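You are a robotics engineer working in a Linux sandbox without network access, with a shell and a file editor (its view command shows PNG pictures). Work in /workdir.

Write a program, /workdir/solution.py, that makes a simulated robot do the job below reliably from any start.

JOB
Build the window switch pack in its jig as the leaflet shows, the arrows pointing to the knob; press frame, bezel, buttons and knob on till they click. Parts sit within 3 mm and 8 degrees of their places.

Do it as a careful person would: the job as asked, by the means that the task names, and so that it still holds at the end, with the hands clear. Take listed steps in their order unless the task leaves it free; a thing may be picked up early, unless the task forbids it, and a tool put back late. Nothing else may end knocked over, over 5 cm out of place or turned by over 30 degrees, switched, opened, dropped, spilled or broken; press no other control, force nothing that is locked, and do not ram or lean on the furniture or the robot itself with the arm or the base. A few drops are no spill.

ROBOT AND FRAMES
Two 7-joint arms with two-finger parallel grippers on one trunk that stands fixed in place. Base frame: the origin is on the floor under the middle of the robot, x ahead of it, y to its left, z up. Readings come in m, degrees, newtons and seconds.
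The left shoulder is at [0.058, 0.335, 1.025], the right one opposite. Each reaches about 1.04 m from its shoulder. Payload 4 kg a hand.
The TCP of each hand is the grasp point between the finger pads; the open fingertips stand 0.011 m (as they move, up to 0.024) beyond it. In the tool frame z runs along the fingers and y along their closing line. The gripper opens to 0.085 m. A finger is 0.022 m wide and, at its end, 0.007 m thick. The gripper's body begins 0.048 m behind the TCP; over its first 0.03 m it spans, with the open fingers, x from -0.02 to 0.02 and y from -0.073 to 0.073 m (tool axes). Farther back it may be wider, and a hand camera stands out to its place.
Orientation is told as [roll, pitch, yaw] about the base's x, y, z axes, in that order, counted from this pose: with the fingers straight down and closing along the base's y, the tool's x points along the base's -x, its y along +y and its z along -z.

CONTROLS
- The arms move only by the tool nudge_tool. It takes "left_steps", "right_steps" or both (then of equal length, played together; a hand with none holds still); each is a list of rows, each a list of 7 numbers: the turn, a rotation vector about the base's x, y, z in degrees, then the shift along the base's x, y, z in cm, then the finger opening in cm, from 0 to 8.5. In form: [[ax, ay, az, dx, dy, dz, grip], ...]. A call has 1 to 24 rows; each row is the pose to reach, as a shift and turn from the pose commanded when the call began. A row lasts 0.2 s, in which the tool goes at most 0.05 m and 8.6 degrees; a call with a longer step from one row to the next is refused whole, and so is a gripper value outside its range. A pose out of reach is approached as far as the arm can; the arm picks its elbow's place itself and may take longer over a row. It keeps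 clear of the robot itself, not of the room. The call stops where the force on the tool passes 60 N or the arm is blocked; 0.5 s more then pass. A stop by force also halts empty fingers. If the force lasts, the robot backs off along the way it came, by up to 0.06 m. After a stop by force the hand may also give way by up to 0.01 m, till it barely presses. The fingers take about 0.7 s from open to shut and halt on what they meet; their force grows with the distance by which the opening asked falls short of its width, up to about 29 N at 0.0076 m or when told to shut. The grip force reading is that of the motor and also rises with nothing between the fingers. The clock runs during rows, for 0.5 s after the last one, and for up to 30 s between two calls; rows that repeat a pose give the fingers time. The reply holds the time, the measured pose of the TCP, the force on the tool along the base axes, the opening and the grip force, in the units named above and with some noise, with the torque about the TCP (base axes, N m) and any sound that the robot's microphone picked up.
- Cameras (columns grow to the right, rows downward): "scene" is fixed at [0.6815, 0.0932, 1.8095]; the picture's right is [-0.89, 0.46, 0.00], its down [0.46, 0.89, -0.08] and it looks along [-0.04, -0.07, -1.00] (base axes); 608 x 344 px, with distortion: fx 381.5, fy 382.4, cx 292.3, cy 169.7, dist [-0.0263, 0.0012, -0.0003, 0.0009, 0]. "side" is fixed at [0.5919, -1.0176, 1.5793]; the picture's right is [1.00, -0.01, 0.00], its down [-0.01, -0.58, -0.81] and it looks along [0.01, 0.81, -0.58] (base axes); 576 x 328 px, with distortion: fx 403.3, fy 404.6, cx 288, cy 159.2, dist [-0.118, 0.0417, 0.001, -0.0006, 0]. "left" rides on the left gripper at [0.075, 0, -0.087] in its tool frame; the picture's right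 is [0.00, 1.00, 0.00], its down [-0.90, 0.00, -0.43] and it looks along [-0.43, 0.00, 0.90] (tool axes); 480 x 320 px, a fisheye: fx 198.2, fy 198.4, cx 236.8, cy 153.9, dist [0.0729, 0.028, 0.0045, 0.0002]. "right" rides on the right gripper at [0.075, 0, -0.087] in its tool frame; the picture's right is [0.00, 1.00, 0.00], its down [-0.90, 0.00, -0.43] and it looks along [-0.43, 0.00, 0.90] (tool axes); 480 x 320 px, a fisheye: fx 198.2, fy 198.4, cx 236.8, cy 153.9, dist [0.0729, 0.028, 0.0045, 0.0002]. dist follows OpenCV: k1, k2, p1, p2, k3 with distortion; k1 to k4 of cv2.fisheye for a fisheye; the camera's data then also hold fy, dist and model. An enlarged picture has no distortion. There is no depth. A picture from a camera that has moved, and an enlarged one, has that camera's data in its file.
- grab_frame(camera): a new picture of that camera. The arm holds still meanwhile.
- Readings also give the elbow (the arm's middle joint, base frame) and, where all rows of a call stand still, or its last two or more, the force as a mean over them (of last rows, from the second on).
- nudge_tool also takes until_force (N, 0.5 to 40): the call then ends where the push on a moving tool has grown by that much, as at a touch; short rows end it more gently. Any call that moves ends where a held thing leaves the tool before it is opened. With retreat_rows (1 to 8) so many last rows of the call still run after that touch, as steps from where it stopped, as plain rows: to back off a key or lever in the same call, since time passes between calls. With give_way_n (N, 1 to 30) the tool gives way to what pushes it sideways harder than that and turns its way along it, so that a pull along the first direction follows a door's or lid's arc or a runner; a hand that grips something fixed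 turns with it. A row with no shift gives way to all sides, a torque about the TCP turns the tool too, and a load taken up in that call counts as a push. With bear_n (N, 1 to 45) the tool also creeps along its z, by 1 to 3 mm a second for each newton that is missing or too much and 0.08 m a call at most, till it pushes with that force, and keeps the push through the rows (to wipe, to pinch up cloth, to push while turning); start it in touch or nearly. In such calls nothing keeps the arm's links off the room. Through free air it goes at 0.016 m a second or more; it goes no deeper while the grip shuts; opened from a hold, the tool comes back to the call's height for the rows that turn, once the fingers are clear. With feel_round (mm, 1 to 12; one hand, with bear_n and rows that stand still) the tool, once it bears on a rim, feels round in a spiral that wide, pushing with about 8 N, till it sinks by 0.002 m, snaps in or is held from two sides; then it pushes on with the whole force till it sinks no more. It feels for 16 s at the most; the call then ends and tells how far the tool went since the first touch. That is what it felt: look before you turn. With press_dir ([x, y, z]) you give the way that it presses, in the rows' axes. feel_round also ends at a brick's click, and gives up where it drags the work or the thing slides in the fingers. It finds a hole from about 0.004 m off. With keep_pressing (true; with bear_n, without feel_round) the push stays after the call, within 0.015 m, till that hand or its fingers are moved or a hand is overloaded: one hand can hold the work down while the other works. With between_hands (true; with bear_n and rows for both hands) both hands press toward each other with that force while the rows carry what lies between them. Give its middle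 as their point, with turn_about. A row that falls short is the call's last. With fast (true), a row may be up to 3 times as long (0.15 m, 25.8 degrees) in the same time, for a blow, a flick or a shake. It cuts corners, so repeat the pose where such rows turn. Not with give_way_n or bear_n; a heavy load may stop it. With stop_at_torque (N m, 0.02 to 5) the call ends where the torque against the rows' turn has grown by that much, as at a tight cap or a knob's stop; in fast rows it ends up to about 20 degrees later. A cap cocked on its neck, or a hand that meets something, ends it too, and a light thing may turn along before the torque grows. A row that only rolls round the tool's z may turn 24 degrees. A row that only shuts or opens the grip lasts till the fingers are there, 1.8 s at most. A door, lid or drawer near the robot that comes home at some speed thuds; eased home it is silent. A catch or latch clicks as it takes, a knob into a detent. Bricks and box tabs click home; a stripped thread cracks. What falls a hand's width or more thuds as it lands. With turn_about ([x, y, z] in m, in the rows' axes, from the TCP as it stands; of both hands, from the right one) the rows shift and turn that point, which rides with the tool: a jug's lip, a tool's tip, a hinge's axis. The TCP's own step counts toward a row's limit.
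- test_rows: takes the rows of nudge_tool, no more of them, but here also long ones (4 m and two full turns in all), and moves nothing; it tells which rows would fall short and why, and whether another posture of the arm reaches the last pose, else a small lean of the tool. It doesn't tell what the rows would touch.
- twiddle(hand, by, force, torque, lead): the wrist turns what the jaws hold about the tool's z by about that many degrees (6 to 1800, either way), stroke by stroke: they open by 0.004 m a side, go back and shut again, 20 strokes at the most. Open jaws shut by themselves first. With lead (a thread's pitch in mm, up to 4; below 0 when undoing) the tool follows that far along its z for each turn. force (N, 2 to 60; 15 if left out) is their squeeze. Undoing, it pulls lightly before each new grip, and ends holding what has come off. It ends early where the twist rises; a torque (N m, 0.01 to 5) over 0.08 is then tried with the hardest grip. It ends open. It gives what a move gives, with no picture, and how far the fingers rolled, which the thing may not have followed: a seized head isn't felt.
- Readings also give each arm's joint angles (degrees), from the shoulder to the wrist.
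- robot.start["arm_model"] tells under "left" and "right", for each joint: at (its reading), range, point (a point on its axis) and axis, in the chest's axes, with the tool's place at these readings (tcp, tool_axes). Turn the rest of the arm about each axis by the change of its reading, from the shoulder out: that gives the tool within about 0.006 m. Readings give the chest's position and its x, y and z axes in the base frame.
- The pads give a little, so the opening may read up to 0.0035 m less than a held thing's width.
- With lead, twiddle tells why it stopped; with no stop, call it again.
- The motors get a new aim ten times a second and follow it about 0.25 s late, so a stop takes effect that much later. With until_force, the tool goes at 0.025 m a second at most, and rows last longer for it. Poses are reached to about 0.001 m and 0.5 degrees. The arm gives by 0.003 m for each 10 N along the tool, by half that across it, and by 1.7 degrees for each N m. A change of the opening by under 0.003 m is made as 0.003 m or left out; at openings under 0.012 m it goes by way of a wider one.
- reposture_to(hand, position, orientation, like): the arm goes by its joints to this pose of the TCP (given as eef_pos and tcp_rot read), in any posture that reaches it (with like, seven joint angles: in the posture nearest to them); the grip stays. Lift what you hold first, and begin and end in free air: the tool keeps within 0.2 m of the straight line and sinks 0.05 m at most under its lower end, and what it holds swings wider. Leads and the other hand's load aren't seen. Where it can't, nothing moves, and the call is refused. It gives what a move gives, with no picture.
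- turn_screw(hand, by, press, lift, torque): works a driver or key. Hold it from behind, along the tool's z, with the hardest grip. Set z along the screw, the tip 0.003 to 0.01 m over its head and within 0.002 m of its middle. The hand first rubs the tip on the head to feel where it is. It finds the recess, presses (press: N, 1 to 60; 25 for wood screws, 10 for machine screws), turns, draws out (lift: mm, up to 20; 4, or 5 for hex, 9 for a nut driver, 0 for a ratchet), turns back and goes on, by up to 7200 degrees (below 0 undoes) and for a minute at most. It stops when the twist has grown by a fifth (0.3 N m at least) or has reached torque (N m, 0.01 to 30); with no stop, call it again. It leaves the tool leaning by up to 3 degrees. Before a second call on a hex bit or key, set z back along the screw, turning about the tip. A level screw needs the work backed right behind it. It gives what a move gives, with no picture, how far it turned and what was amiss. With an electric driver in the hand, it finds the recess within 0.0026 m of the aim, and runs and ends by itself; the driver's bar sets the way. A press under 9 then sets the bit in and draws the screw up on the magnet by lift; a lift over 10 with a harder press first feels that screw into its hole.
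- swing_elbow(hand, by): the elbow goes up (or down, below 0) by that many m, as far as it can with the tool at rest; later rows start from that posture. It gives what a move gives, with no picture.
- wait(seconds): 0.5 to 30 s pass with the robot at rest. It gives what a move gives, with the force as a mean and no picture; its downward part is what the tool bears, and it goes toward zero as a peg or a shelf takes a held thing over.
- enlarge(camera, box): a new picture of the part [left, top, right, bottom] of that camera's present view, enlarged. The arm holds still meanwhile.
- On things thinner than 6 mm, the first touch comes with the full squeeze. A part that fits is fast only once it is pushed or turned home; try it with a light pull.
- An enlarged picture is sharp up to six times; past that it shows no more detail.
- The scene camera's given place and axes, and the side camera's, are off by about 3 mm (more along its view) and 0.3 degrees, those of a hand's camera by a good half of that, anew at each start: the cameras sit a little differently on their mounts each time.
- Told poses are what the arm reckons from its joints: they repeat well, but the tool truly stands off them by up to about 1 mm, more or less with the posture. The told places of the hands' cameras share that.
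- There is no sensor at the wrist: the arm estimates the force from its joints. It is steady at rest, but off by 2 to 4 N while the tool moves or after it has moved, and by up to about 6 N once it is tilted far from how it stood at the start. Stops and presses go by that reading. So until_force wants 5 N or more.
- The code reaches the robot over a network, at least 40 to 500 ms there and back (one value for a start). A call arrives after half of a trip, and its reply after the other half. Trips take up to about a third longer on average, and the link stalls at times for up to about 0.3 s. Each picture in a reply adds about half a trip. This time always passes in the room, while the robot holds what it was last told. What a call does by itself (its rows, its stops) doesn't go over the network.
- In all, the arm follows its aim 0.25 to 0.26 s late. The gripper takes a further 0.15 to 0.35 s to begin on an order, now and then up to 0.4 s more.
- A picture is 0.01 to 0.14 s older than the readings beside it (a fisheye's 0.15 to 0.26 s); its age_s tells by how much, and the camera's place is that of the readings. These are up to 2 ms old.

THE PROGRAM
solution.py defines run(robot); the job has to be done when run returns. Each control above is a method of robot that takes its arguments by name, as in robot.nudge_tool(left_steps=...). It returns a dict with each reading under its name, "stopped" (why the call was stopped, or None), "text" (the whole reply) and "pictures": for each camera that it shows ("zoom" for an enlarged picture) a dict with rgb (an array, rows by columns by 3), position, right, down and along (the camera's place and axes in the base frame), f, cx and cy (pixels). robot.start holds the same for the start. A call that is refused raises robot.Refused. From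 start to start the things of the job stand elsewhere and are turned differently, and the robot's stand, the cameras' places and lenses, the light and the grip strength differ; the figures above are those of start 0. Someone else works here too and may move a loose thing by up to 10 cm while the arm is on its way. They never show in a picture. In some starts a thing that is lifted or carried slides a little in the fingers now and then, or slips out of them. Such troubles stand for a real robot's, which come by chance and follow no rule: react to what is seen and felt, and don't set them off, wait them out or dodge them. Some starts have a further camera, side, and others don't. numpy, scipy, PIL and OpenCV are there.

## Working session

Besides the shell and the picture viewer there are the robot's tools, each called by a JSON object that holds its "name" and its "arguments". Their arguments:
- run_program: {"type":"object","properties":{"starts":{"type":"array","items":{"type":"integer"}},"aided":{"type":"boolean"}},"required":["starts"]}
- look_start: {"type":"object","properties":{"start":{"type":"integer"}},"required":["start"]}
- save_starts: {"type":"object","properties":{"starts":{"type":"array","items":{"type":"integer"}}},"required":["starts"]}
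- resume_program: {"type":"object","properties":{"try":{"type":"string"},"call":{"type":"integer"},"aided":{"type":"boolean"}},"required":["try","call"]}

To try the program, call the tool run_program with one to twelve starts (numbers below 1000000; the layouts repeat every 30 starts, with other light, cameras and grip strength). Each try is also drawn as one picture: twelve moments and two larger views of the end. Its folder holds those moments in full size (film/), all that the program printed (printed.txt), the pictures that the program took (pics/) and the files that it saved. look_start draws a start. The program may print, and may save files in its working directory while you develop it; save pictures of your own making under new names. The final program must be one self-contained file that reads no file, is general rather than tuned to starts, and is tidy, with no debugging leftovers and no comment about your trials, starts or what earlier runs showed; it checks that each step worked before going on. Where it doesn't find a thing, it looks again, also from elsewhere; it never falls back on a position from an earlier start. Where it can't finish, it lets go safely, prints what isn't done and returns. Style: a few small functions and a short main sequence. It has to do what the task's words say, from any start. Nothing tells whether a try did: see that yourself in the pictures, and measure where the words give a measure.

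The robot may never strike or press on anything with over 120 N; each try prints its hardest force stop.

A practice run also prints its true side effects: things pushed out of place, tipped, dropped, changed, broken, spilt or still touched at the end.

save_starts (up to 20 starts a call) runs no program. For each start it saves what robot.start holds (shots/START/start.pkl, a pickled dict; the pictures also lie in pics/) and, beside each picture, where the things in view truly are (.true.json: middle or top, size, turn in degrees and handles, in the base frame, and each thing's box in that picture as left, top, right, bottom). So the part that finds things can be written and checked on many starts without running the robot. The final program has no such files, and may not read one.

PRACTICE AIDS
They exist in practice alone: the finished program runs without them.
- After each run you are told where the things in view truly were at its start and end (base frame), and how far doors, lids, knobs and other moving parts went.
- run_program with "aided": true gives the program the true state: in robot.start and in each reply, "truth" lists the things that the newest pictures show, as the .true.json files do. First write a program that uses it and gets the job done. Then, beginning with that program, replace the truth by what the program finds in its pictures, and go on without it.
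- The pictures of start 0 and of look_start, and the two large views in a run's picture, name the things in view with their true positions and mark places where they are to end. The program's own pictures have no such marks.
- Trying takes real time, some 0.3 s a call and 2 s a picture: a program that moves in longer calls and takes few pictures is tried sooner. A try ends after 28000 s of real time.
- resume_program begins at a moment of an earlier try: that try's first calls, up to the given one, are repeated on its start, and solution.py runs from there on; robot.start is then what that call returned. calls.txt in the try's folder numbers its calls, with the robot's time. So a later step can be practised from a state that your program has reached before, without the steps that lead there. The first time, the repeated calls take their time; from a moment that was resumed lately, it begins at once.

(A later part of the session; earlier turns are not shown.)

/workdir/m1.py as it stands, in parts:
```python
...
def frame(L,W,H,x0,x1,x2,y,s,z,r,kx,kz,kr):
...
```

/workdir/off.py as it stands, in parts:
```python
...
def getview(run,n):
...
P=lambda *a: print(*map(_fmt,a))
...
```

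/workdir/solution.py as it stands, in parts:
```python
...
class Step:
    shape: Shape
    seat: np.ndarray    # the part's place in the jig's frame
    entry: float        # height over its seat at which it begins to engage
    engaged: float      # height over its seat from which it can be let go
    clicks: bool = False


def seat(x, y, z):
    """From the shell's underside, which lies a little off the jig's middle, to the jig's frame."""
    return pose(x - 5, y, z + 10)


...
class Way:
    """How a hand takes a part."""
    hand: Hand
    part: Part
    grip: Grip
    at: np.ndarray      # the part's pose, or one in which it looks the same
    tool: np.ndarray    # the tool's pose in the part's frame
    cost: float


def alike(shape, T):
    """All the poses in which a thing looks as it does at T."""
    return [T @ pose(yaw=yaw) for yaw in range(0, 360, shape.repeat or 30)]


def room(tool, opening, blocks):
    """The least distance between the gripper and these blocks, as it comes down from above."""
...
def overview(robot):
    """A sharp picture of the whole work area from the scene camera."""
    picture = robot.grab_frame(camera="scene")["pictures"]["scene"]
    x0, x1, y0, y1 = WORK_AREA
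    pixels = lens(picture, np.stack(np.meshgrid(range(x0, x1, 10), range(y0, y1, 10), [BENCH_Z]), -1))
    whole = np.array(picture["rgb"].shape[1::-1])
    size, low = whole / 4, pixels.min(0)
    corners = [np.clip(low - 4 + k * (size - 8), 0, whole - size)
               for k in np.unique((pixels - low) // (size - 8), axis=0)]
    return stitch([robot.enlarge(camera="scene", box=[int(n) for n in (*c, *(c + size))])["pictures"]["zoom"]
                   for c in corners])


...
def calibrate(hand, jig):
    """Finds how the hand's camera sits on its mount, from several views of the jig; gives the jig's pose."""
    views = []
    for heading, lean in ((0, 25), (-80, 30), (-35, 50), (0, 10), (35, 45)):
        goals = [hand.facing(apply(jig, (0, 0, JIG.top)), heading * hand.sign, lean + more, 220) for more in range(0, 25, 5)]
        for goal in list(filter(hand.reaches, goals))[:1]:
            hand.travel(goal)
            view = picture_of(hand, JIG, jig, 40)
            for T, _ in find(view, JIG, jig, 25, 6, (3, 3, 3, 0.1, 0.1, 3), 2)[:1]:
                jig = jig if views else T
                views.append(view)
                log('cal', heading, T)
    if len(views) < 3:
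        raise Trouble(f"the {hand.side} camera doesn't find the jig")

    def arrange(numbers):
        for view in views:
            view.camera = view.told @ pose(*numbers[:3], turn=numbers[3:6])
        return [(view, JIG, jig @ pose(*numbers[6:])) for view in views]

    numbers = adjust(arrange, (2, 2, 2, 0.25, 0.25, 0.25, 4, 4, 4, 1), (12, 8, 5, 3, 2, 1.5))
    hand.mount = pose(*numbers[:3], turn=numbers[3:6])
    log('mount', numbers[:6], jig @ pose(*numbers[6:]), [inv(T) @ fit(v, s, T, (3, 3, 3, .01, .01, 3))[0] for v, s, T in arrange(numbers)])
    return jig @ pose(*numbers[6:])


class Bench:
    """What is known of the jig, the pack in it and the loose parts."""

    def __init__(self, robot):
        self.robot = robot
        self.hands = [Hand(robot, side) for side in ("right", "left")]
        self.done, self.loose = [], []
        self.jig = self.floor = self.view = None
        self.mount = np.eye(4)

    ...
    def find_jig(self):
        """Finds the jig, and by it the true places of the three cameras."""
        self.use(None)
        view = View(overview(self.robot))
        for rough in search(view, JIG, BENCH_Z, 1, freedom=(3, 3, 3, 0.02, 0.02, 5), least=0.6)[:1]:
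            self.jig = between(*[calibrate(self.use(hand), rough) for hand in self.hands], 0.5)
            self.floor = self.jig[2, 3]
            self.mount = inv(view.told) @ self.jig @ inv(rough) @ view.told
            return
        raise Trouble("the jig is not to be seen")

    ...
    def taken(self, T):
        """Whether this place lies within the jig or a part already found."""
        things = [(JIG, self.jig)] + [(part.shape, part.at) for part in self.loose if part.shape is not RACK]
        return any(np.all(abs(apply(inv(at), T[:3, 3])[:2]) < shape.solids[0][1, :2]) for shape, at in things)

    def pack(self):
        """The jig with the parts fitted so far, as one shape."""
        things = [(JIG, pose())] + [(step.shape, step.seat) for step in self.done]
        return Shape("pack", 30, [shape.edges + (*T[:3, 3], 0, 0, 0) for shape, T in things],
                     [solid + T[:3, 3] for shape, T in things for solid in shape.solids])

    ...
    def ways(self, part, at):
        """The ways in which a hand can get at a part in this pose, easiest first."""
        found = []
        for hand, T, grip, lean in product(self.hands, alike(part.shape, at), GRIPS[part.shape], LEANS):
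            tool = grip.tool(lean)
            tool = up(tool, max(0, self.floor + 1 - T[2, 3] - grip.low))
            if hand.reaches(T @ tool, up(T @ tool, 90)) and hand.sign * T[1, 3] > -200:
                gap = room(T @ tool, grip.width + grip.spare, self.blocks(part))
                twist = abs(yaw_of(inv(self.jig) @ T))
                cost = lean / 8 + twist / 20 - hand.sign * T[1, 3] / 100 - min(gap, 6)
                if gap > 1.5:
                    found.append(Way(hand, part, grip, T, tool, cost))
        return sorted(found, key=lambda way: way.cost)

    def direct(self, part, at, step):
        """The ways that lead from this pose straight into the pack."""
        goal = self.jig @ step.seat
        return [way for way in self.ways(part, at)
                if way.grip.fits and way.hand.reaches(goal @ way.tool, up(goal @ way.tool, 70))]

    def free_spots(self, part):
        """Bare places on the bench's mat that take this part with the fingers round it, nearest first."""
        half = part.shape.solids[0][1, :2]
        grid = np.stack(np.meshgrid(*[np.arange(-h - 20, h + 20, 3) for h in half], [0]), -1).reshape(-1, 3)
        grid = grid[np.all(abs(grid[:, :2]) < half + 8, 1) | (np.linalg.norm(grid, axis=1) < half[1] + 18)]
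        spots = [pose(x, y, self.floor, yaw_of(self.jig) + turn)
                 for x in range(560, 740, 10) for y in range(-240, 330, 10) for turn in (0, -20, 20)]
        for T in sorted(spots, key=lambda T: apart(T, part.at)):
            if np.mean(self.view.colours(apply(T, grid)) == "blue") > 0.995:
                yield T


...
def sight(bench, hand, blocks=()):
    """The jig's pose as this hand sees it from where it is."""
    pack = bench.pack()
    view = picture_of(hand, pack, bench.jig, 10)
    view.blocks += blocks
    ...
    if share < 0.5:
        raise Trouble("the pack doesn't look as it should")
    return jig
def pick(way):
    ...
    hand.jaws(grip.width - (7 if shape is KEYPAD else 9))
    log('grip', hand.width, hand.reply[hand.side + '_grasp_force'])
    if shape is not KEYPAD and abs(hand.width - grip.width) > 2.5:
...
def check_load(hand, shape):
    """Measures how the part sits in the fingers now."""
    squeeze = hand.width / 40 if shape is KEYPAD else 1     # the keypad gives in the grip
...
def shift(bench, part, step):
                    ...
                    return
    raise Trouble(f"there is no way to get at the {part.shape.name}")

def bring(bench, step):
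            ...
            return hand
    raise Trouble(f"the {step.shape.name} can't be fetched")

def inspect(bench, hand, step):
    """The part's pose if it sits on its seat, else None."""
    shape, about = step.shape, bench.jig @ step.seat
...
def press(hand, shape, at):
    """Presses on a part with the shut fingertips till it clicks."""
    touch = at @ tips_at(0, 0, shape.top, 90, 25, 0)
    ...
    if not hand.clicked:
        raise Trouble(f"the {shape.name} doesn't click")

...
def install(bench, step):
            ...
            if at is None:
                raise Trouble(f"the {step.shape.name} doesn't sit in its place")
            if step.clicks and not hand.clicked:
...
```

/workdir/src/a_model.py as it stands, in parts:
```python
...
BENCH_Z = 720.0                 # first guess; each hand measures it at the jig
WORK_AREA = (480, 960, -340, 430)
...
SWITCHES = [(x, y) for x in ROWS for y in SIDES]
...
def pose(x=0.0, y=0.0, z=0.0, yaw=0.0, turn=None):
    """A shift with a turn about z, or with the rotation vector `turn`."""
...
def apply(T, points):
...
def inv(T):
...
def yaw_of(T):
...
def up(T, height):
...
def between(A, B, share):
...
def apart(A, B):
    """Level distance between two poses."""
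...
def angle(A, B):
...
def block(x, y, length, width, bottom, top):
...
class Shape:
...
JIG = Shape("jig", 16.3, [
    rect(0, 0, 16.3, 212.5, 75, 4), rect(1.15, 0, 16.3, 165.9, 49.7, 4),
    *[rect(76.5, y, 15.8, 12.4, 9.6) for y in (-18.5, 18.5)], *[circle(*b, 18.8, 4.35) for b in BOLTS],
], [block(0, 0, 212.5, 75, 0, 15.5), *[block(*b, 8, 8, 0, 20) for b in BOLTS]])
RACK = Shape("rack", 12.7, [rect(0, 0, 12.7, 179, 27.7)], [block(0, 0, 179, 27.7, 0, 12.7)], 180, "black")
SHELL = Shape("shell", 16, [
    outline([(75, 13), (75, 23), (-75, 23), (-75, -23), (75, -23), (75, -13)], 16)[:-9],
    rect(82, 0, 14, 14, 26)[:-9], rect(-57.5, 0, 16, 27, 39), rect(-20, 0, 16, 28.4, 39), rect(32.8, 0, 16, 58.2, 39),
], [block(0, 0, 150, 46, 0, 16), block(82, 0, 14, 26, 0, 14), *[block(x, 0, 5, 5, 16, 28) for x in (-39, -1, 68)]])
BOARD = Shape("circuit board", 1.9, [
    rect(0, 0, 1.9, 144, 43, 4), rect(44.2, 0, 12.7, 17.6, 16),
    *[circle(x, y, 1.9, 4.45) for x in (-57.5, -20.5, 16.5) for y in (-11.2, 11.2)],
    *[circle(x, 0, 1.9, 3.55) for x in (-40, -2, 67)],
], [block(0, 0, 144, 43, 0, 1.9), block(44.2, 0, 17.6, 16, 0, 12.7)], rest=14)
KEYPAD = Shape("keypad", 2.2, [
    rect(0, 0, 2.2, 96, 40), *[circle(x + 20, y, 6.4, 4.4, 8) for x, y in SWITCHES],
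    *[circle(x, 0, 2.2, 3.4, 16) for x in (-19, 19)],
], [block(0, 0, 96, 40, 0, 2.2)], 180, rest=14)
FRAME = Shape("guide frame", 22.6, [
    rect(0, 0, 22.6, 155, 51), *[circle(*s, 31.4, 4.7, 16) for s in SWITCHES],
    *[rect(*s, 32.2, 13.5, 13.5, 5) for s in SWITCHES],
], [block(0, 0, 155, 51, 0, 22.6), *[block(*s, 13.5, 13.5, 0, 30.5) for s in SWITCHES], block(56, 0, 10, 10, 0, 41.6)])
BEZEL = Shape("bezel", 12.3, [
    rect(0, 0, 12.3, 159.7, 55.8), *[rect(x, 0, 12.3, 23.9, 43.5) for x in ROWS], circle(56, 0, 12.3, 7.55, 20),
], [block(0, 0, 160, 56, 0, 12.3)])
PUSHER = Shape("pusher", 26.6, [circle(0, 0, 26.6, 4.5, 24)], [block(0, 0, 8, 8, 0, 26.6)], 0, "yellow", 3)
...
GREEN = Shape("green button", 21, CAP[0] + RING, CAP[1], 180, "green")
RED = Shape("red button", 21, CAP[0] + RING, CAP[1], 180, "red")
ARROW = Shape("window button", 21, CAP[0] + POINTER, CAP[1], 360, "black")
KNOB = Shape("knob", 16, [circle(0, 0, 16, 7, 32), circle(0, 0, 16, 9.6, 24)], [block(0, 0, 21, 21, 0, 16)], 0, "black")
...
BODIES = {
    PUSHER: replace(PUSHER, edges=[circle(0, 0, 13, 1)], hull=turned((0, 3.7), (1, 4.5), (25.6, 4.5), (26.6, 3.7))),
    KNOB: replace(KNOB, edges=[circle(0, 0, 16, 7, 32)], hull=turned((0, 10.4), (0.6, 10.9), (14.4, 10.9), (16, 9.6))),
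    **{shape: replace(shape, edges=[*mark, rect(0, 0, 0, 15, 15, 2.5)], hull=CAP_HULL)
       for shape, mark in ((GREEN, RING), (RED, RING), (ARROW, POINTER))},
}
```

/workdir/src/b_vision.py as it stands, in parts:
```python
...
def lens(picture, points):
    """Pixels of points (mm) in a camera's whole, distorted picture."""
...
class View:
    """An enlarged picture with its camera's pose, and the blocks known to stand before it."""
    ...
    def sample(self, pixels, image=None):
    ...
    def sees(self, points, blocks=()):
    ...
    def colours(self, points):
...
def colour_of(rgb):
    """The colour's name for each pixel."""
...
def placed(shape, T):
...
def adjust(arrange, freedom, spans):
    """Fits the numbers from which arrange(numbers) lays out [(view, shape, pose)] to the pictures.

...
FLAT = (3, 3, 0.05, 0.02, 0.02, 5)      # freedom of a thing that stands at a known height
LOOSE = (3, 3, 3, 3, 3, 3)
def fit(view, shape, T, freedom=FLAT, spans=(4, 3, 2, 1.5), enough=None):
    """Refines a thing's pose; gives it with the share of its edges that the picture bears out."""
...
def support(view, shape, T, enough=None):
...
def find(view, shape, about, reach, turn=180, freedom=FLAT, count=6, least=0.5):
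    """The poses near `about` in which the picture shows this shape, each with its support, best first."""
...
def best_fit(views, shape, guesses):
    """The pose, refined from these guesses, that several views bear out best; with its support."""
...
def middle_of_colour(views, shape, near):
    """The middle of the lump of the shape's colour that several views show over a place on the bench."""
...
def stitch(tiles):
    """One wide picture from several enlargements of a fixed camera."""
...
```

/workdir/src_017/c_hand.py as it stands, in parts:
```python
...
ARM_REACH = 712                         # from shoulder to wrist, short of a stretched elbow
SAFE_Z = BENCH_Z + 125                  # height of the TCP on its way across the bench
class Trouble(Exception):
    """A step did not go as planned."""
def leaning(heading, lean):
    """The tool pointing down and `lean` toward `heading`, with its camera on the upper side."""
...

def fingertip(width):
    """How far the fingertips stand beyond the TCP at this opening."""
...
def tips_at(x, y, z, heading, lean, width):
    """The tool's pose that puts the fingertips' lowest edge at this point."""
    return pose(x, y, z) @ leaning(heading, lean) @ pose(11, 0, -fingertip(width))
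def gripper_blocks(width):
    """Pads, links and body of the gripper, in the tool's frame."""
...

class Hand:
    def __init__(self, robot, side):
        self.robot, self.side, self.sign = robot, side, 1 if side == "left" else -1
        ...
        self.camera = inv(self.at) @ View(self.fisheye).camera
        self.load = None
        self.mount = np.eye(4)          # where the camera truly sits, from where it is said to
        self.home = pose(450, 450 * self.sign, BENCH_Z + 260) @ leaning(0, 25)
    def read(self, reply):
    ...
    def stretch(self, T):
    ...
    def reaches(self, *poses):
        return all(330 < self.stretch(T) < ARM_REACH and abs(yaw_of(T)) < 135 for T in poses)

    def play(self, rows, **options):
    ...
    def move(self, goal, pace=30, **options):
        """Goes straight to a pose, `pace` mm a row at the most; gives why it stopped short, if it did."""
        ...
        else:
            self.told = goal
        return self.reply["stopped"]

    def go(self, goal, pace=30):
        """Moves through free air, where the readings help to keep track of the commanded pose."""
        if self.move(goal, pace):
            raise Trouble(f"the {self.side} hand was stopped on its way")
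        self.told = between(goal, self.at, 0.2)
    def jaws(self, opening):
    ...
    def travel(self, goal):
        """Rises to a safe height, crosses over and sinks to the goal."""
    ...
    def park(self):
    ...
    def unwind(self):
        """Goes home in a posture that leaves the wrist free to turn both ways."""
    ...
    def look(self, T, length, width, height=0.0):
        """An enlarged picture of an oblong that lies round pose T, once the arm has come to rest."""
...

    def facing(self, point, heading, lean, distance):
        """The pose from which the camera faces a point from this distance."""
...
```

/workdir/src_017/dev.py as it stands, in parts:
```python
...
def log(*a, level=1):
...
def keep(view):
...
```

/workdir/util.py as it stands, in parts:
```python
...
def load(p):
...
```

View /workdir/my/d.png

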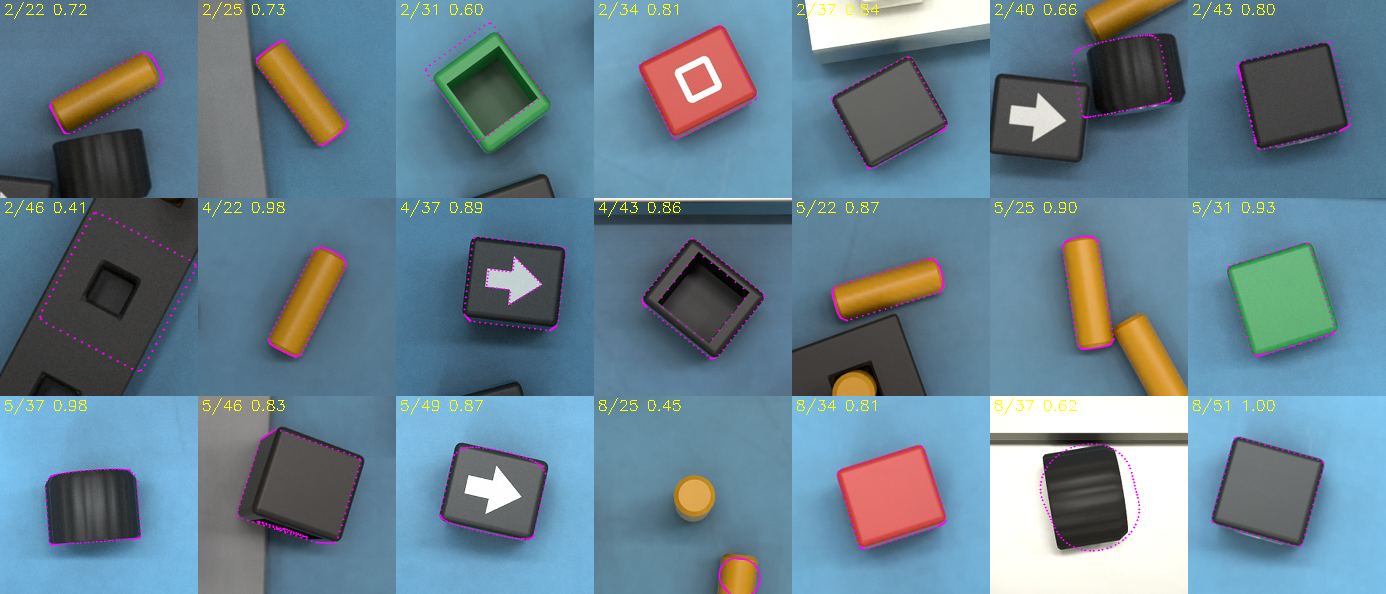

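```bash
cd /workdir && python3 - <<'E'
p='src/c_hand.py'; s=open(p).read()
s=s.replace('''def fingertip(width):''','''def lean_of(tool):
    return np.degrees(np.arctan2(tool[2, 0], -tool[2, 2]))


def fingertip(width):''')
s=s.replace('''"""The tool's pose that puts the fingertips' lowest edge at this point."""''','''"""The tool's pose that puts the fingertips' rear edge at this point."""''')
s=s.replace('''class Hand:
    def __init__''','''def room(tool, opening, blocks, floor):
    """The least distance from the gripper and its camera to these blocks and the floor."""
    share = np.stack(np.meshgrid(*3 * [np.linspace(0, 1, 5)]), -1).reshape(-1, 3)
    parts = [*gripper_blocks(opening), block(75, 0, 44, 44, -115, -75)]
    points = apply(tool, np.vstack([low + share * (high - low) for low, high in parts]))
    gaps = [points[:, 2].min() - floor]
    for T, (low, high) in blocks:
        if apart(T, tool) < 220:
            local = apply(inv(T), points)
            outside = np.maximum(local - high, low - (0, 0, 20) - local)
            gaps.append(np.linalg.norm(np.maximum(outside, 0), axis=1).min())
    return min(gaps)


class Hand:
    def __init__''')
s=s.replace('''        self.load = None
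''','''        self.load = None                # the held part's pose in the tool's frame
        self.tried = []                 # the poses in which it has reached for parts
''')
s=s.replace('''        return all(330 < self.stretch(T) < ARM_REACH and abs(yaw_of(T)) < 135 for T in poses)
''','''        return all(330 < self.stretch(T) < ARM_REACH and self.sign * T[1, 3] > -220 and abs(yaw_of(T)) < 135
                   and -36 < lean_of(T) < 76 and abs(T[2, 1]) < 0.5 for T in poses)
''')
s=s.replace('''        else:
            self.told = goal
        return self.reply["stopped"]
''','''        else:
            self.told = goal
        if "left the tool" in (self.reply["stopped"] or ""):
            self.load = None
            raise Trouble(f"a part slipped out of the {self.side} hand")
        return self.reply["stopped"]
''')
i=s.index("    def facing(")
s=s[:i]+'''    def face(self, point, heading, lean, distance):
        """Brings the camera to face a point from this distance, leaning more if need be; tells if it could."""
        for T in [leaning(heading, more) for more in range(lean, lean + 36, 5)]:
            goal = pose(*(point - apply(T @ self.camera, (0, 0, distance)))) @ T
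            if self.reaches(goal):
                self.travel(goal)
                return True
        return False
'''
open(p,'w').write(s)
E
cat > src/d_job.py <<'E'


# ---------------------------------------------------------------- the leaflet, and how each part is held

@dataclass(eq=False)
class Step:
    shape: Shape
    seat: np.ndarray    # the part's place in the jig's frame
    entry: float        # height over its seat at which it begins to engage
    engaged: float      # height over its seat from which it can be let go
    clicks: bool = False


def seat(x, y, z):
    """From the shell's underside, which lies a little off the jig's middle, to the jig's frame."""
    return pose(x - 5, y, z + 10)


STEPS = [
    Step(SHELL, seat(0, 0, 0), 7, 3),
    Step(BOARD, seat(1, 0, 16), 12, 7.5),
    Step(KEYPAD, seat(-20, 0, 18), 10, 7),
    Step(FRAME, seat(0, 0, 10.5), 20, 4.5, True),
    *[Step(PUSHER, seat(x, y, 24.4), 18.5, 10) for x, y in SWITCHES],
    Step(BEZEL, seat(0, 0, 29.5), 23, 4.5, True),
    *[Step(shape, seat(x, y, 34), 17, 4.5, True) for shape, (x, y) in zip([GREEN, RED] + 4 * [ARROW], SWITCHES)],
    Step(KNOB, seat(56, 0, 42), 10.5, 5, True),
]


@dataclass(eq=False)
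class Grip:
    tool: np.ndarray    # the tool's pose in the part's frame
    width: float
    opening: float
    fits: bool          # whether the part goes into the pack in this grip


def grips(headings, width, low, spare=10, fits=True, x=0):
    """Grips from above, with the fingertips `low` over the part's underside."""
    return [Grip(pose(x, 0, low, heading) @ tips_at(-4, 0, 0, 0, lean, width), width, width + spare, fits)
            for heading in headings for lean in (25, 32, 40, 48)]


def stances(shape):
    """The poses in which a small part rests on one of its sides, each with its extent."""
    for turn in Rotation.create_group("O").as_rotvec(degrees=True):
        extent = abs(pose(turn=turn)[:3, :3]) @ np.ptp(BODIES[shape].hull, axis=0)
        yield pose(z=extent[2] / 2, turn=turn) @ pose(z=-shape.top / 2), extent


def fallen_grips(shape):
    """Grips for a small part on any of its sides; in the one that leans most it can be tipped onto the next."""
    found = []
    for stance, (length, width, height) in stances(shape):
        holds = [(x, max(1.5, height - 15), lean) for x, lean in ((-3, 25), (-1, 40), (-11, 5), (-19, 5), (-3, 5))]
        if abs(stance[1, 2]) < 0.5:
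            holds.append((length / 2 - 12.5, 1.5, 60))
        found += [Grip(inv(stance) @ tips_at(x, 0, z, 0, lean, width), width, width + 8, False) for x, z, lean in holds]
    return found


CAP_GRIPS = grips([90], 22, 11, 7) + grips([-90], 22, 11, 7, False) + grips([0, 180], 19, 11, 7, False)
GRIPS = {
    SHELL: grips([90, -90], 9.6, 6, x=-1) + grips([0, 180], 46, 8),
    BOARD: grips([0, 180], 43, -4),
    KEYPAD: grips([0, 180], 40, -4),
    FRAME: grips([0, 180], 51, 10),
    BEZEL: grips([0, 180], 56, 2) + grips([90, -90], 14, 2, fits=False, x=-1),
    PUSHER: grips([90], 9, 17.5, 9) + fallen_grips(PUSHER),
    KNOB: grips([90], 21.5, 6) + fallen_grips(KNOB),
    **dict.fromkeys([GREEN, RED, ARROW], CAP_GRIPS + fallen_grips(ARROW)),
}


@dataclass(eq=False)
class Part:
    shape: Shape
    at: np.ndarray


@dataclass
class Way:
    """How a hand takes a part."""
    hand: Hand
    part: Part
    grip: Grip
    at: np.ndarray      # the part's pose, or one in which it looks the same
    cost: float


def upright(T):
    return T[2, 2] > 0.8


def alike(shape, T):
    """All the poses in which a thing looks as it does at T."""
    ends = [T, T @ pose(z=shape.top, turn=(180, 0, 0))] if shape is PUSHER else [T]
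    return [end @ pose(yaw=yaw) for end in ends for yaw in range(0, 360, shape.repeat or (30 if upright(end) else 180))]


# ---------------------------------------------------------------- the bench

def picture_of(hand, shape, T, margin=30):
    return hand.look(T, 2 * shape.size + margin, min(2 * shape.size, 60) + margin, shape.top)


def overview(robot):
    """A sharp picture of the whole work area from the scene camera."""
    picture = robot.grab_frame(camera="scene")["pictures"]["scene"]
    x0, x1, y0, y1 = WORK_AREA
    pixels = lens(picture, np.stack(np.meshgrid(range(x0, x1, 10), range(y0, y1, 10), [BENCH_Z]), -1))
    whole = np.array(picture["rgb"].shape[1::-1])
    size, low = whole / 4, pixels.min(0)
    corners = [np.clip(low - 4 + k * (size - 8), 0, whole - size)
               for k in np.unique((pixels - low) // (size - 8), axis=0)]
    return stitch([robot.enlarge(camera="scene", box=[int(n) for n in (*c, *(c + size))])["pictures"]["zoom"]
                   for c in corners])


def search(view, shape, height, count, **options):
    """The best poses of a shape anywhere in the work area, with their support."""
    x0, x1, y0, y1 = WORK_AREA
    about = pose((x0 + x1) / 2, (y0 + y1) / 2, height)
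    found = find(view, shape, about, ((x1 - x0) / 2, (y1 - y0) / 2), count=8 + 5 * count, **options)
    log('search', shape, found[:count + 1], level=2)
    return found


def calibrate(hand, jig):
    """Finds how the hand's camera sits on its mount, from several views of the jig; gives the jig's pose."""
    views = []
    for heading, lean in ((0, 25), (-80, 30), (-35, 50), (0, 10), (35, 45)):
        if hand.face(apply(jig, (0, 0, JIG.top)), heading * hand.sign, lean, 220):
            view = picture_of(hand, JIG, jig, 40)
            for T, _ in find(view, JIG, jig, 25, 6, (3, 3, 3, 0.1, 0.1, 3), 2)[:1]:
                jig = jig if views else T
                views.append(view)
    if len(views) < 3:
        raise Trouble(f"the {hand.side} camera doesn't find the jig")

    def arrange(numbers):
        for view in views:
            view.camera = view.told @ pose(*numbers[:3], turn=numbers[3:6])
        return [(view, JIG, jig @ pose(*numbers[6:])) for view in views]

    numbers = adjust(arrange, (2, 2, 2, 0.25, 0.25, 0.25, 4, 4, 4, 1), (12, 8, 5, 3, 2, 1.5))
    hand.mount = pose(*numbers[:3], turn=numbers[3:6])
    log('mount', len(views), numbers[:6], jig @ pose(*numbers[6:]))
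    return jig @ pose(*numbers[6:])


class Bench:
    """What is known of the jig, the pack in it and the loose parts."""

    def __init__(self, robot):
        self.robot = robot
        self.hands = [Hand(robot, side) for side in ("right", "left")]
        self.hand = self.hands[0]       # the one at work
        self.done, self.loose = [], []
        self.jig = self.view = self.first_view = None
        self.floor, self.mount = BENCH_Z, np.eye(4)

    def use(self, hand):
        if hand is not self.hand:
            self.hand.park()
        self.hand = hand
        return hand

    def look_down(self):
        self.hand.park()
        self.view = View(overview(self.robot), self.mount)
        keep(self.view)
        return self.view

    def lookouts(self):
        """Views of the bench: from the scene camera, then piece by piece from the hands."""
        yield self.look_down()
        for y, x in product((-130, -380, 130, 380), (600, 820)):
            hand = self.use(self.hands[y > 0])
            hand.opening = 85
            if hand.face(np.array([x, y, self.floor]), 0, 30, 330):
                yield hand.look(pose(x, y, self.floor), 300, 300)

    def find_jig(self):
        """Finds the jig, and by it the true places of the cameras."""
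        for view in self.lookouts():
            for rough, _ in search(view, JIG, BENCH_Z, 1, freedom=(3, 3, 3, 0.02, 0.02, 5), least=0.6)[:1]:
                self.jig = between(*[calibrate(self.use(hand), rough) for hand in self.hands], 0.5)
                self.floor = self.jig[2, 3]
                if view is self.view:
                    self.mount = inv(view.told) @ self.jig @ inv(rough) @ view.camera
                return
        raise Trouble("the jig is not to be seen")

    def survey(self):
        """Finds the parts where they are laid out."""
        self.first_view = self.look_down()
        for shape in [RACK, *GRIPS]:
            count = max(1, self.missing(shape))
            found = search(self.view, shape, self.floor + shape.rest, count, least=0.6)
            self.loose += [Part(shape, T) for T, _ in found if not self.taken(T)][:count]
        log('survey', [(s, self.missing(s)) for s in GRIPS if self.missing(s)])

    def parts(self, shape):
        return [part for part in self.loose if part.shape is shape]

    def missing(self, shape):
        return sum(step.shape is shape for step in STEPS if step not in self.done) - len(self.parts(shape))

    def things(self):
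        return [Part(JIG, self.jig), *[Part(step.shape, self.jig @ step.seat) for step in self.done], *self.loose]

    def taken(self, T):
        """Whether this place lies within the jig or a part already found."""
        return any(covers(thing, T) for thing in self.things() if thing.shape is not RACK)

    def pack(self):
        """The jig with the parts fitted so far, as one shape."""
        things = [(JIG, pose())] + [(step.shape, step.seat) for step in self.done]
        return Shape("pack", 30, [shape.edges + (*T[:3, 3], 0, 0, 0) for shape, T in things],
                     [solid + T[:3, 3] for shape, T in things for solid in shape.solids])

    def blocks(self, without=None):
        return [b for thing in self.things() if thing is not without for b in placed(thing.shape, thing.at)]

    def gap(self, hand, part, grip, T):
        """The room that this hand has in this grip, if the part lies at T; none if it is out of reach."""
        tool = T @ grip.tool
        if not hand.reaches(tool, up(tool, 90)):
            return 0
        return room(tool, grip.opening, self.blocks(part), self.floor - 1)

    def ways(self, part, at, fitting=False):
        """The ways in which a hand can get at a part in this pose, easiest first."""
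        found = []
        for hand, T, grip in product(self.hands, alike(part.shape, at), GRIPS[part.shape]):
            for lift in (0, 2, 5) if grip.fits or not fitting else ():
                raised = replace(grip, tool=inv(T) @ up(T @ grip.tool, lift))
                gap, tool = self.gap(hand, part, raised, T), T @ raised.tool
                if gap > 1.5:
                    tries = sum(apart(tool, old) < 4 and angle(tool, old) < 5 for old in hand.tried)
                    cost = (abs(lean_of(tool) - 25) / 8 + abs(yaw_of(inv(self.jig) @ T)) / 20 + 20 * abs(tool[2, 1])
                            - hand.sign * T[1, 3] / 100 - min(gap, 6) + 2 * lift + 6 * tries)
                    found.append(Way(hand, part, raised, T, cost))
                    break
        return sorted(found, key=lambda way: way.cost)

    def direct(self, part, at, step):
        """The ways that lead from this pose straight into the pack."""
        goal = self.jig @ step.seat
        return [way for way in self.ways(part, at, True)
                if way.hand.reaches(goal @ way.grip.tool, up(goal @ way.grip.tool, 70))]

    def free_spots(self, part):
        """Bare places on the bench's mat that take this part with the fingers round it, nearest first."""
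        half = np.array([22, 22]) if part.shape.small else part.shape.solids[0][1, :2]
        grid = np.stack(np.meshgrid(*[np.arange(-h - 20, h + 20, 3) for h in half], [0]), -1).reshape(-1, 3)
        grid = grid[np.all(abs(grid[:, :2]) < half + 8, 1) | (np.linalg.norm(grid, axis=1) < half[1] + 18)]
        pitch, turns = (20, [0]) if part.shape.small else (10, [0, -20, 20])
        spots = [pose(x, y, self.floor, yaw_of(self.jig) + turn)
                 for x, y, turn in product(range(560, 740, pitch), range(-240, 330, pitch), turns)]
        for T in sorted(spots, key=lambda T: apart(T, part.at)):
            if np.mean(self.view.colours(apply(T, grid)) == "blue") > 0.995:
                yield T


def covers(thing, T):
    return np.all(abs(apply(inv(thing.at), T[:3, 3])[:2]) < thing.shape.solids[0][1, :2])


# ---------------------------------------------------------------- parts that have strayed

def suspects(bench, view, shape):
    """Places where a view may show a missing part, likeliest first."""
    if not shape.small:
        found = [f for height in (0, 12, 24, 36) for f in search(view, shape, bench.floor + height, 1, least=0.35)[:2]]
        return [T for T, _ in sorted(found, key=lambda f: -f[1])]
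    grid = np.moveaxis(np.mgrid[480:960:1.5, -520:520:1.5, :1], 0, -1)[:, :, 0] + (0, 0, bench.floor + 10)
    known = [b for thing in bench.things() if thing.shape.colour == shape.colour for b in placed(thing.shape, thing.at)]

    def density(picture, sizes):
        free = picture.sees(grid.reshape(-1, 3), known).reshape(grid.shape[:2])
        mask = free & (colour_of(picture.sample(picture.pixels(grid), picture.rgb)) == shape.colour)
        return [ndimage.uniform_filter(mask * 1.0, size) for size in sizes]

    size = 5 if shape is PUSHER else 11
    (near, wide), (before,) = density(view, (size, 31)), density(bench.first_view, (size,))
    score = (near > 0.55) * (near - 1.2 * wide - 0.4 * before)
    peaks = (score == ndimage.maximum_filter(score, 21)) & (score > 0.05)
    return [pose(*p[:2], bench.floor) for p in grid[peaks][np.argsort(-score[peaks])]]


def examine(bench, shape, rough):
    """The pose of a part that lies near this place in any attitude, seen from three sides; None if it isn't there."""
    hand = bench.use(bench.hands[int(rough[1, 3] > 0)])
    hand.opening = 85
    rough = up(rough, bench.floor - rough[2, 3])
    height = 40 if covers(Part(JIG, bench.jig), rough) else 10
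    views = [hand.look(rough, 2 * shape.size + 70, 110, height) for heading in (-90, -20, 50)
             if hand.face(apply(rough, (0, 0, height)), heading * hand.sign, 55, 250)]
    if not views:
        return None
    for view in views:
        view.blocks += [(T, solid) for T, solid in bench.blocks() if apart(T, rough) < 140]
    if shape.small:
        middle = middle_of_colour(views, shape, rough[:3, 3])
        guesses = [pose(*middle, yaw) @ up(stance, -extent[2] / 2) for stance, extent in stances(shape)
                   for yaw in (0, 30, 60) if shape.repeat or abs(stance[2, 1]) + abs(stance[2, 0] - 0.5) < 0.6]
    else:
        guesses = [up(rough, z) @ pose(turn=(roll, pitch, yaw)) for z in range(0, 50, 8)
                   for roll, pitch, yaw in ((0, 0, 0), (20, 0, 0), (-20, 0, 0), (0, 10, 0), (0, -10, 0), (0, 0, 180))]
    T, share = best_fit(views, BODIES.get(shape, shape), guesses)
    log('examined', shape, len(views), rough, T, T[2, :3], share)
    if share < 0.6 or any(np.linalg.norm((thing.at - T)[:3, 3]) < 6 for thing in bench.things() if thing.shape is shape):
        return None
    return tidied(shape, T)


def tidied(shape, T):
    """The pose without the fit's small errors of tilt, and with a round part's y level."""
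    for same in alike(shape, T):
        if same[2, 2] > 0.997:
            return pose(*same[:3, 3], yaw_of(same))
    return T if shape.repeat else T @ pose(yaw=np.degrees(np.arctan2(T[2, 1], T[2, 0])))


def hunt(bench, shape):
    """Looks for a part that isn't where it was, and adds it to the loose parts."""
    checked = []
    for view in bench.lookouts():
        fresh = (T for T in suspects(bench, view, shape) if all(apart(T, other) > 15 for other in checked))
        for rough in islice(fresh, 4 if view is bench.view else 2):
            checked.append(rough)
            at = examine(bench, shape, rough)
            if at is not None:
                return bench.loose.append(Part(shape, at))


def stopovers(bench, part, step):
    """Pairs of a way and a pose on a free spot that bring the part nearer to going into the pack, best first."""
    def landings(ways, goals):
        return ((way, T) for T in goals for way in ways if bench.gap(way.hand, part, way.grip, T) > 1.5)

    def turns(spot, sides):
        return [spot @ pose(yaw=yaw) @ side for side in sides for yaw in range(0, 360, 30)]

    ways = bench.ways(part, part.at)
    spots = list(islice(bench.free_spots(part), 12 if part.shape.small else 400))
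    standing = [T for spot in spots for T in (turns(spot, [pose()]) if part.shape.small else alike(part.shape, spot))]
    yield from ((way, T) for way, T in landings(ways, standing) if bench.direct(part, T, step))
    if part.shape.small:
        if not upright(part.at):
            yield from landings(ways, standing)
        sides = [stance for stance, _ in stances(part.shape) if stance[0, 2] > 0.5]
        lying = [T for spot in spots[:4] for T in turns(spot, sides)]
        yield from ((way, T) for way, T in landings(ways, lying) if any(landings(bench.ways(part, T), standing[:48])))
        yield from landings(ways, [spot @ pose(yaw=yaw) @ pose(z=part.shape.top, turn=(180, 0, 0))
                                   for spot in spots[:4] for yaw in range(0, 360, 30)])


# ---------------------------------------------------------------- handling

def sight(bench, blocks=()):
    """The jig's pose as the working hand sees it from where it is."""
    pack = bench.pack()
    view = picture_of(bench.hand, pack, bench.jig, 10)
    view.blocks += blocks
    jig, share = fit(view, pack, bench.jig, (3, 3, 2, 0.05, 0.05, 1), (8, 6, 4, 3, 2, 1.5), 40)
    log('sight', bench.hand.side, inv(bench.jig) @ jig, share)
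    if share < 0.5:
        raise Trouble("the pack doesn't look as it should")
    return jig


def locate(hand, shape, about, turn, freedom, least=0.5):
    """The part's pose near `about` in a close picture, or None.

    The long parts look much the same one switch further on, so they are sought that far too.
    """
    found = find(picture_of(hand, shape, about, 40), shape, about, 12 if shape.small else (50, 25), turn, freedom, 10, least)
    log('locate', shape, hand.side, [(inv(about) @ T, s) for T, s in found[:2]])
    return min(alike(shape, found[0][0]), key=lambda T: angle(about, T)) if found else None


def pick(bench, way):
    """Looks closely at the part and takes it up, unless it has moved; tells whether it did."""
    hand, part, grip, at = bench.use(way.hand), way.part, way.grip, way.at
    hand.opening = grip.opening
    hand.travel(up(at @ grip.tool, 40 if part.shape.small else 70))
    bench.loose.remove(part)
    if upright(at) and lean_of(at @ grip.tool) > 0:
        at = part.at = locate(hand, part.shape, at, 180 if part.shape.small else 20, FLAT, 0.6)
        if at is None:
            raise Trouble(f"the {part.shape.name} is no longer where it was")
        if apart(way.at, at) > 6 or angle(way.at, at) > 8:
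            bench.loose.append(part)
            return False
    goal = at @ grip.tool
    hand.tried.append(goal)
    hand.go(up(goal, 24))
    hand.move(goal, 4, until_force=8)
    log('down', goal, lean_of(goal), hand.at[:3, 3] - goal[:3, 3], hand.stretch(goal), hand.force)
    if hand.at[2, 3] > goal[2, 3] + 2.5:
        raise Trouble(f"the fingers don't get down beside the {part.shape.name}")
    hand.jaws(grip.width - (7 if part.shape is KEYPAD else 9))
    log('grip', grip.width, hand.width, hand.reply[hand.side + '_grasp_force'])
    if part.shape is not KEYPAD and abs(hand.width - grip.width) > 2.5:
        raise Trouble(f"the jaws don't hold the {part.shape.name}")
    hand.load = inv(hand.at) @ at
    hand.go(up(hand.told, 25), 8)
    return True


def check_load(hand, shape):
    """Measures how the part sits in the fingers now."""
    squeeze = hand.width / 40 if shape is KEYPAD else 1     # the keypad gives in the grip
    seen = replace(shape, edges=shape.edges * (1, squeeze, 1, 1, 1, 1), colour=None, repeat=shape.repeat and 360)
    about = hand.at @ hand.load
    at = locate(hand, seen, about, 6, (3, 3, 0.5, 0.3, 0.3, 3) if shape.small else LOOSE)
    if at is None or apart(at, about) > 8:
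        raise Trouble(f"the {shape.name} doesn't sit in the hand as it should")
    hand.load = inv(hand.at) @ at


def let_go(hand, opening):
    hand.jaws(opening)
    hand.load = None
    hand.go(up(hand.told, 30), 10)


def insert(way, step, goal):
    """Carries the part over its seat, lowers it till it bears and lets it go."""
    hand = way.hand
    for _ in range(4):
        hand.travel(up(goal, step.entry + 12) @ inv(hand.load))
        check_load(hand, step.shape)
        hand.go(up(goal, step.entry + 3) @ inv(hand.load))
        hand.move(up(goal, -12) @ inv(hand.load), 2, until_force=7)
        log('put', inv(goal) @ hand.at @ hand.load, hand.force, bool(hand.reply['stopped']))
        if (hand.at @ hand.load)[2, 3] < goal[2, 3] + step.engaged:
            return let_go(hand, way.grip.opening)
    raise Trouble(f"the {step.shape.name} doesn't go in")


def set_down(hand, tool):
    """Lowers the load toward this pose of the tool till it bears, and lets it go."""
    hand.travel(up(tool, 30))
    hand.go(up(tool, 10))
    hand.move(up(tool, -4), 2, until_force=6)
    log('set down', tool, lean_of(tool), hand.at[:3, 3] - tool[:3, 3], hand.force, hand.width)
    let_go(hand, hand.width + 10)


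def shift(bench, part, step):
    """Moves a part that can't go straight into the pack to a free spot, turning it on the way."""
    bench.look_down()
    for way, landing in islice(stopovers(bench, part, step), 1):
        log('shift', way.hand.side, way.at, way.at[2, :3], landing, landing[2, :3])
        if pick(bench, way):
            set_down(way.hand, landing @ way.grip.tool)
            part.at = landing if upright(landing) and upright(way.at) else examine(bench, part.shape, landing)
            if part.at is not None:
                bench.loose.append(part)
        return
    bench.loose.remove(part)
    raise Trouble(f"there is no way to get at the {part.shape.name}")


def bring(bench, step):
    """Fetches the step's part and sets it on its seat."""
    for _ in range(6):
        if bench.missing(step.shape):
            hunt(bench, step.shape)
        parts = bench.parts(step.shape)
        parts = [part for part in parts if covers(Part(JIG, bench.jig), part.at)] or parts
        if not parts:
            raise Lost(f"the {step.shape.name} is not to be found")
        ways = [way for part in parts for way in bench.direct(part, part.at, step)]
        if not ways:
            shift(bench, parts[0], step)
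            continue
        way = min(ways, key=lambda way: way.cost)
        bench.use(way.hand).opening = way.grip.opening
        way.hand.travel(up(bench.jig @ step.seat @ way.grip.tool, 70))
        goal = sight(bench, placed(step.shape, way.at)) @ step.seat
        if pick(bench, way):
            return insert(way, step, goal)
    raise Trouble(f"the {step.shape.name} can't be fetched")


def seated(bench, step):
    """The part's pose if it sits on its seat, else None."""
    shape, about = step.shape, bench.jig @ step.seat
    bench.hand.face(apply(about, (0, -8, shape.top)), yaw_of(about) + 90, 25, 170 if shape.small else 200)
    goal = sight(bench, placed(shape, about)) @ step.seat
    at = locate(bench.hand, shape, goal, 6, (3, 3, 3, 0.1, 0.1, 3) if shape.small else LOOSE, 0.6)
    if at is not None and apart(at, goal) < 2.2 and -3 < at[2, 3] - goal[2, 3] < 5 and angle(at, goal) < 5:
        return at
    return None


def press(hand, shape, at):
    """Presses on a part with the shut fingertips till it clicks."""
    touch = at @ tips_at(0, 0, shape.top, 90, 25, 0)
    hand.jaws(0)
    hand.travel(up(touch, 15))
    hand.go(up(touch, 3))
    idle, push = hand.force, np.zeros(3)
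    while not hand.clicked and push[2] < 36 and hand.at[2, 3] > touch[2, 3] - 7:
        if hand.move(pose(*0.3 * push[:2], -5) @ hand.told, 2.5):
            break
        push = hand.force - idle
        log('press', inv(at) @ hand.at @ inv(touch) @ at, push, level=2)
    log('pressed', inv(at) @ hand.at @ inv(touch) @ at, push, hand.told[:3, 3] - touch[:3, 3])
    hand.go(up(touch, 15), 8)
    if not hand.clicked:
        raise Trouble(f"the {shape.name} doesn't click")


def back_off(hand):
    """Frees the hand after a mishap: what it still holds goes back to where it came from."""
    if hand.load is not None:
        set_down(hand, hand.tried[-1])
    elif hand.told[2, 3] < SAFE_Z:
        let_go(hand, hand.width + 8)


def install(bench, step):
    """Fits one part, starting over after any mishap."""
    for hand in bench.hands:
        hand.clicked = False
    for attempt in range(8):
        log('==', STEPS.index(step), step.shape)
        try:
            at = None
            if attempt:
                back_off(bench.hand)
                at = seated(bench, step)
            if at is None:
                bring(bench, step)
                at = seated(bench, step)
            if at is None:
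                raise Trouble(f"the {step.shape.name} doesn't sit in its place")
            if step.clicks and not any(hand.clicked for hand in bench.hands):
                press(bench.hand, step.shape, at)
            return bench.done.append(step)
        except Trouble as trouble:
            log('TROUBLE', trouble)
            last = trouble
    raise Lost(last)


class Lost(Exception):
    """The job can't be finished."""


def run(robot):
    bench = Bench(robot)
    try:
        for hand in bench.hands:
            hand.unwind()
        bench.find_jig()
        bench.survey()
        for step in STEPS:
            install(bench, step)
    except (Lost, Trouble) as reason:
        print(f"Not done: {', '.join(step.shape.name for step in STEPS if step not in bench.done)} ({reason})")
        back_off(bench.hand)
    bench.hand.park()
    log('END', len(bench.done))
    bench.look_down()
E
cat > src/hook.py <<'E'


# practice only: open the jaws at a random moment of a carry
_rng, _budget, _move = [None], {}, Hand.move
def _hooked(self, goal, pace=30, **options):
    if _rng[0] is None:
        _rng[0] = np.random.default_rng(int(1e6 * abs(self.robot.start['pictures']['scene']['position'][0])))
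    k = len(_BENCH[0].done)
    if self.load is not None and k not in _budget and apart(goal, self.told) > 50 and _rng[0].random() < DROP_P.get(STEPS[k].shape, 0):
        _budget[k] = 1
        _move(self, between(self.told, goal, _rng[0].uniform(0.1, 0.9)), pace)
        self.opening = min(85, self.width + 25)
        d = (goal - self.told)[:3, 3]; d = d / np.linalg.norm(d) * 8
        self.play([np.r_[0, 0, 0, d * j / 10] for j in range(1, 5)])
        self.told = pose(*4 * d) @ self.told
        self.load = None
        raise Trouble('DROPPED ON PURPOSE ' + STEPS[k].shape.name)
    elif self.load is not None and apart(goal, self.told) > 50:
        _budget[k] = 1
    return _move(self, goal, pace, **options)
Hand.move = _hooked
_BENCH, _init = [None], Bench.__init__
def _init2(self, robot):
    _BENCH[0] = self
    _init(self, robot)
Bench.__init__ = _init2
DROP_P = {PUSHER: 0.3, GREEN: 0.7, RED: 0.7, ARROW: 0.5, KNOB: 0.8}
E
sed -i "s/    if isinstance(a, Grip).*//" src/dev.py
cat > build.sh <<'E'
cat src/a_model.py src/b_vision.py src/c_hand.py src/d_job.py src/dev.py $1 > solution.py
python3 -c "import ast;ast.parse(open('solution.py').read())"
E
sh build.sh src/hook.py; python3 -m pyflakes solution.py 2>&1 | head; cd /tmp && time python3 -c "exec(open('/workdir/solution.py').read()); print({k.name:len(v) for k,v in GRIPS.items()})"
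```

```text
python3.13: No module named pyflakes
{'shell': 16, 'circuit board': 8, 'keypad': 8, 'guide frame': 8, 'bezel': 16, 'pusher': 140, 'knob': 140, 'green button': 152, 'red button': 152, 'window button': 152}
real	0m0.312s
user	0m0.394s
sys	0m0.020s
```

```bash
cd /workdir && cat > t2.py <<'E'
exec(open('/workdir/off.py').read())
import time,types
robot=types.SimpleNamespace(start=pickle.load(open('shots/4/start.pkl','rb')))
b=Bench(robot)
v=getview('017_start4',11)
b.look_down=lambda: setattr(b,'view',v) or v
b.jig=search(v,JIG,720,1,freedom=(3,3,3,.02,.02,5))[0][0]; b.floor=b.jig[2,3]
b.survey()
b.done=STEPS[:11]; b.loose=[p for p in b.loose if p.shape in (RACK,GREEN,RED,ARROW,KNOB)]
P(b.jig,[(p.shape,p.at) for p in b.loose])
rng=np.random.default_rng(int(sys.argv[1]))
for trial in range(14):
    shape=[PUSHER,ARROW,KNOB,GREEN][trial%4]
    step=[s for s in STEPS if s.shape is shape][0]
    S=list(stances(shape)); st=S[rng.integers(24)][0]
    while True:
        at=pose(rng.uniform(540,800),rng.uniform(-300,300),b.floor,rng.uniform(-180,180))
        if room(at@tips_at(0,0,2,0,0,0),0,b.blocks(),0)>10: break
    part=Part(shape,tidied(shape,at@st)); b.loose.append(part)
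    P('--',shape,part.at[:3,3],part.at[:3,2])
    for k in range(5):
        t=time.time()
        if b.direct(part,part.at,step): P('   direct',time.time()-t); break
        r=next(stopovers(b,part,step),None)
        if r is None: P('   NONE',time.time()-t); break
        way,T=r; a,c=way.at@way.grip.tool,T@way.grip.tool
        P('   ',way.hand.side,way.grip.width,'pick',yaw_of(a),lean_of(a),'put',yaw_of(c),lean_of(c),T[:3,3],T[:3,2],time.time()-t)
        part.at=tidied(shape,T)
    b.loose.remove(part)
E
timeout 550 python3 t2.py 0
```

```text
<714.3 40.8 719.4|-0.0 0.0 -90.2> [[rack <563.1 279.0 719.4|0.0 0.0 84.7>] [knob <579.9 -257.7 719.4|-0.0 0.0 -0.0>] [green button <652.5 -255.8 719.4|-0.0 0.0 57.9>] [red button <590.1 -142.5 719.4|-0.0 -0.0 -76.2>] [window button <609.6 58.7 719.4|0.0 0.0 -115.9>] [window button <624.5 15.2 719.4|-0.0 -0.0 -90.6>] [window button <559.7 22.7 719.4|-0.0 0.0 -75.9>] [window button <554.0 -55.8 719.4|-0.0 0.0 -76.0>]]
-- pusher [741.03 239.39 723.94] [0.78 0.62 0.00]
    left 9.00 pick 38.39 60.00 put 89.79 -30.00 [600.00 160.00 719.44] [0.00 0.00 1.00] 0.23
   direct 0.08
-- window button [752.12 -298.36 719.44] [0.00 0.00 1.00]
    right 19 pick 38.67 25.00 put -90.21 25.00 [580.00 -200.00 719.44] [0.00 0.00 1.00] 0.05
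   direct 0.00
-- knob [734.93 -200.67 730.34] [-0.65 0.76 -0.00]
    right 21.80 pick -49.26 60.00 put 89.79 -30.00 [620.00 -100.00 719.44] [0.00 0.00 1.00] 0.15
   direct 0.08
-- green button [680.78 -120.17 740.44] [-0.00 -0.00 -1.00]
    right 22.00 pick 62.17 60.00 put 89.79 -30.00 [620.04 -89.50 728.94] [-0.00 -1.00 0.00] 0.40
    right 22.00 pick -90.21 -30.00 put 59.79 60.00 [620.00 -80.00 719.44] [0.00 0.00 1.00] 0.17
   direct 0.01
-- pusher [564.31 91.75 723.94] [0.60 0.80 0.00]
    left 9.00 pick -127.01 60.00 put 89.79 -30.00 [560.00 100.00 719.44] [0.00 0.00 1.00] 0.39
   direct 0.09
-- window button [795.02 111.33 740.44] [0.00 -0.00 -1.00]
   NONE 0.06
-- knob [639.69 -226.81 730.34] [0.18 0.98 0.00]
    left 21.80 pick -100.26 60.00 put 89.79 -30.00 [580.00 -200.00 719.44] [0.00 0.00 1.00] 0.11
   direct 0.03
-- green button [687.05 -114.79 730.44] [-1.00 0.09 -0.00]
    right 19.00 pick -5.10 60.00 put 89.79 -30.00 [620.00 -100.00 719.44] [0.00 0.00 1.00] 0.15
   direct 0.01
-- pusher [628.66 236.07 723.94] [0.99 -0.14 -0.00]
    left 26.60 pick 81.78 25.00 put -0.21 25.00 [600.05 173.30 723.94] [-0.00 -1.00 -0.00] 0.62
    left 9.00 pick -90.21 60.00 put 89.79 -30.00 [600.00 160.00 719.44] [0.00 0.00 1.00] 0.32
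   direct 0.08
-- window button [696.82 -240.47 730.44] [0.50 -0.87 0.00]
    right 21.00 pick 29.75 25.00 put -0.21 25.00 [580.04 -189.50 730.44] [-0.00 -1.00 -0.00] 0.13
    right 19.00 pick -90.21 -30.00 put -30.21 60.00 [580.00 -200.00 719.44] [0.00 0.00 1.00] 0.05
   direct 0.00
-- knob [619.78 -207.38 730.34] [0.95 -0.31 0.00]
    right 16.00 pick 72.12 25.00 put -0.21 25.00 [580.03 -192.00 730.34] [-0.00 -1.00 -0.00] 0.27
    right 21.80 pick -90.21 -30.00 put -30.21 60.00 [580.00 -200.00 719.44] [0.00 0.00 1.00] 0.10
   direct 0.03
-- green button [743.67 -151.67 728.94] [0.32 -0.95 0.00]
    right 21.00 pick 18.73 25.00 put -0.21 25.00 [620.04 -89.50 728.94] [-0.00 -1.00 0.00] 0.27
    right 22.00 pick -90.21 -30.00 put 59.79 60.00 [620.00 -80.00 719.44] [0.00 0.00 1.00] 0.17
   direct 0.01
-- pusher [691.19 261.16 723.94] [0.93 -0.37 -0.00]
    left 9.00 pick -21.46 60.00 put 89.79 -30.00 [600.00 160.00 719.44] [0.00 0.00 1.00] 0.24
   direct 0.08
-- window button [778.83 4.69 728.94] [0.89 -0.45 0.00]
    left 22.00 pick -26.92 25.00 put -120.21 25.00 [625.28 -30.93 728.94] [-0.50 -0.86 0.00] 0.69
    right 22.00 pick -120.21 -30.00 put 89.79 60.00 [620.00 -40.00 719.44] [0.00 0.00 1.00] 0.11
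   direct 0.01
```

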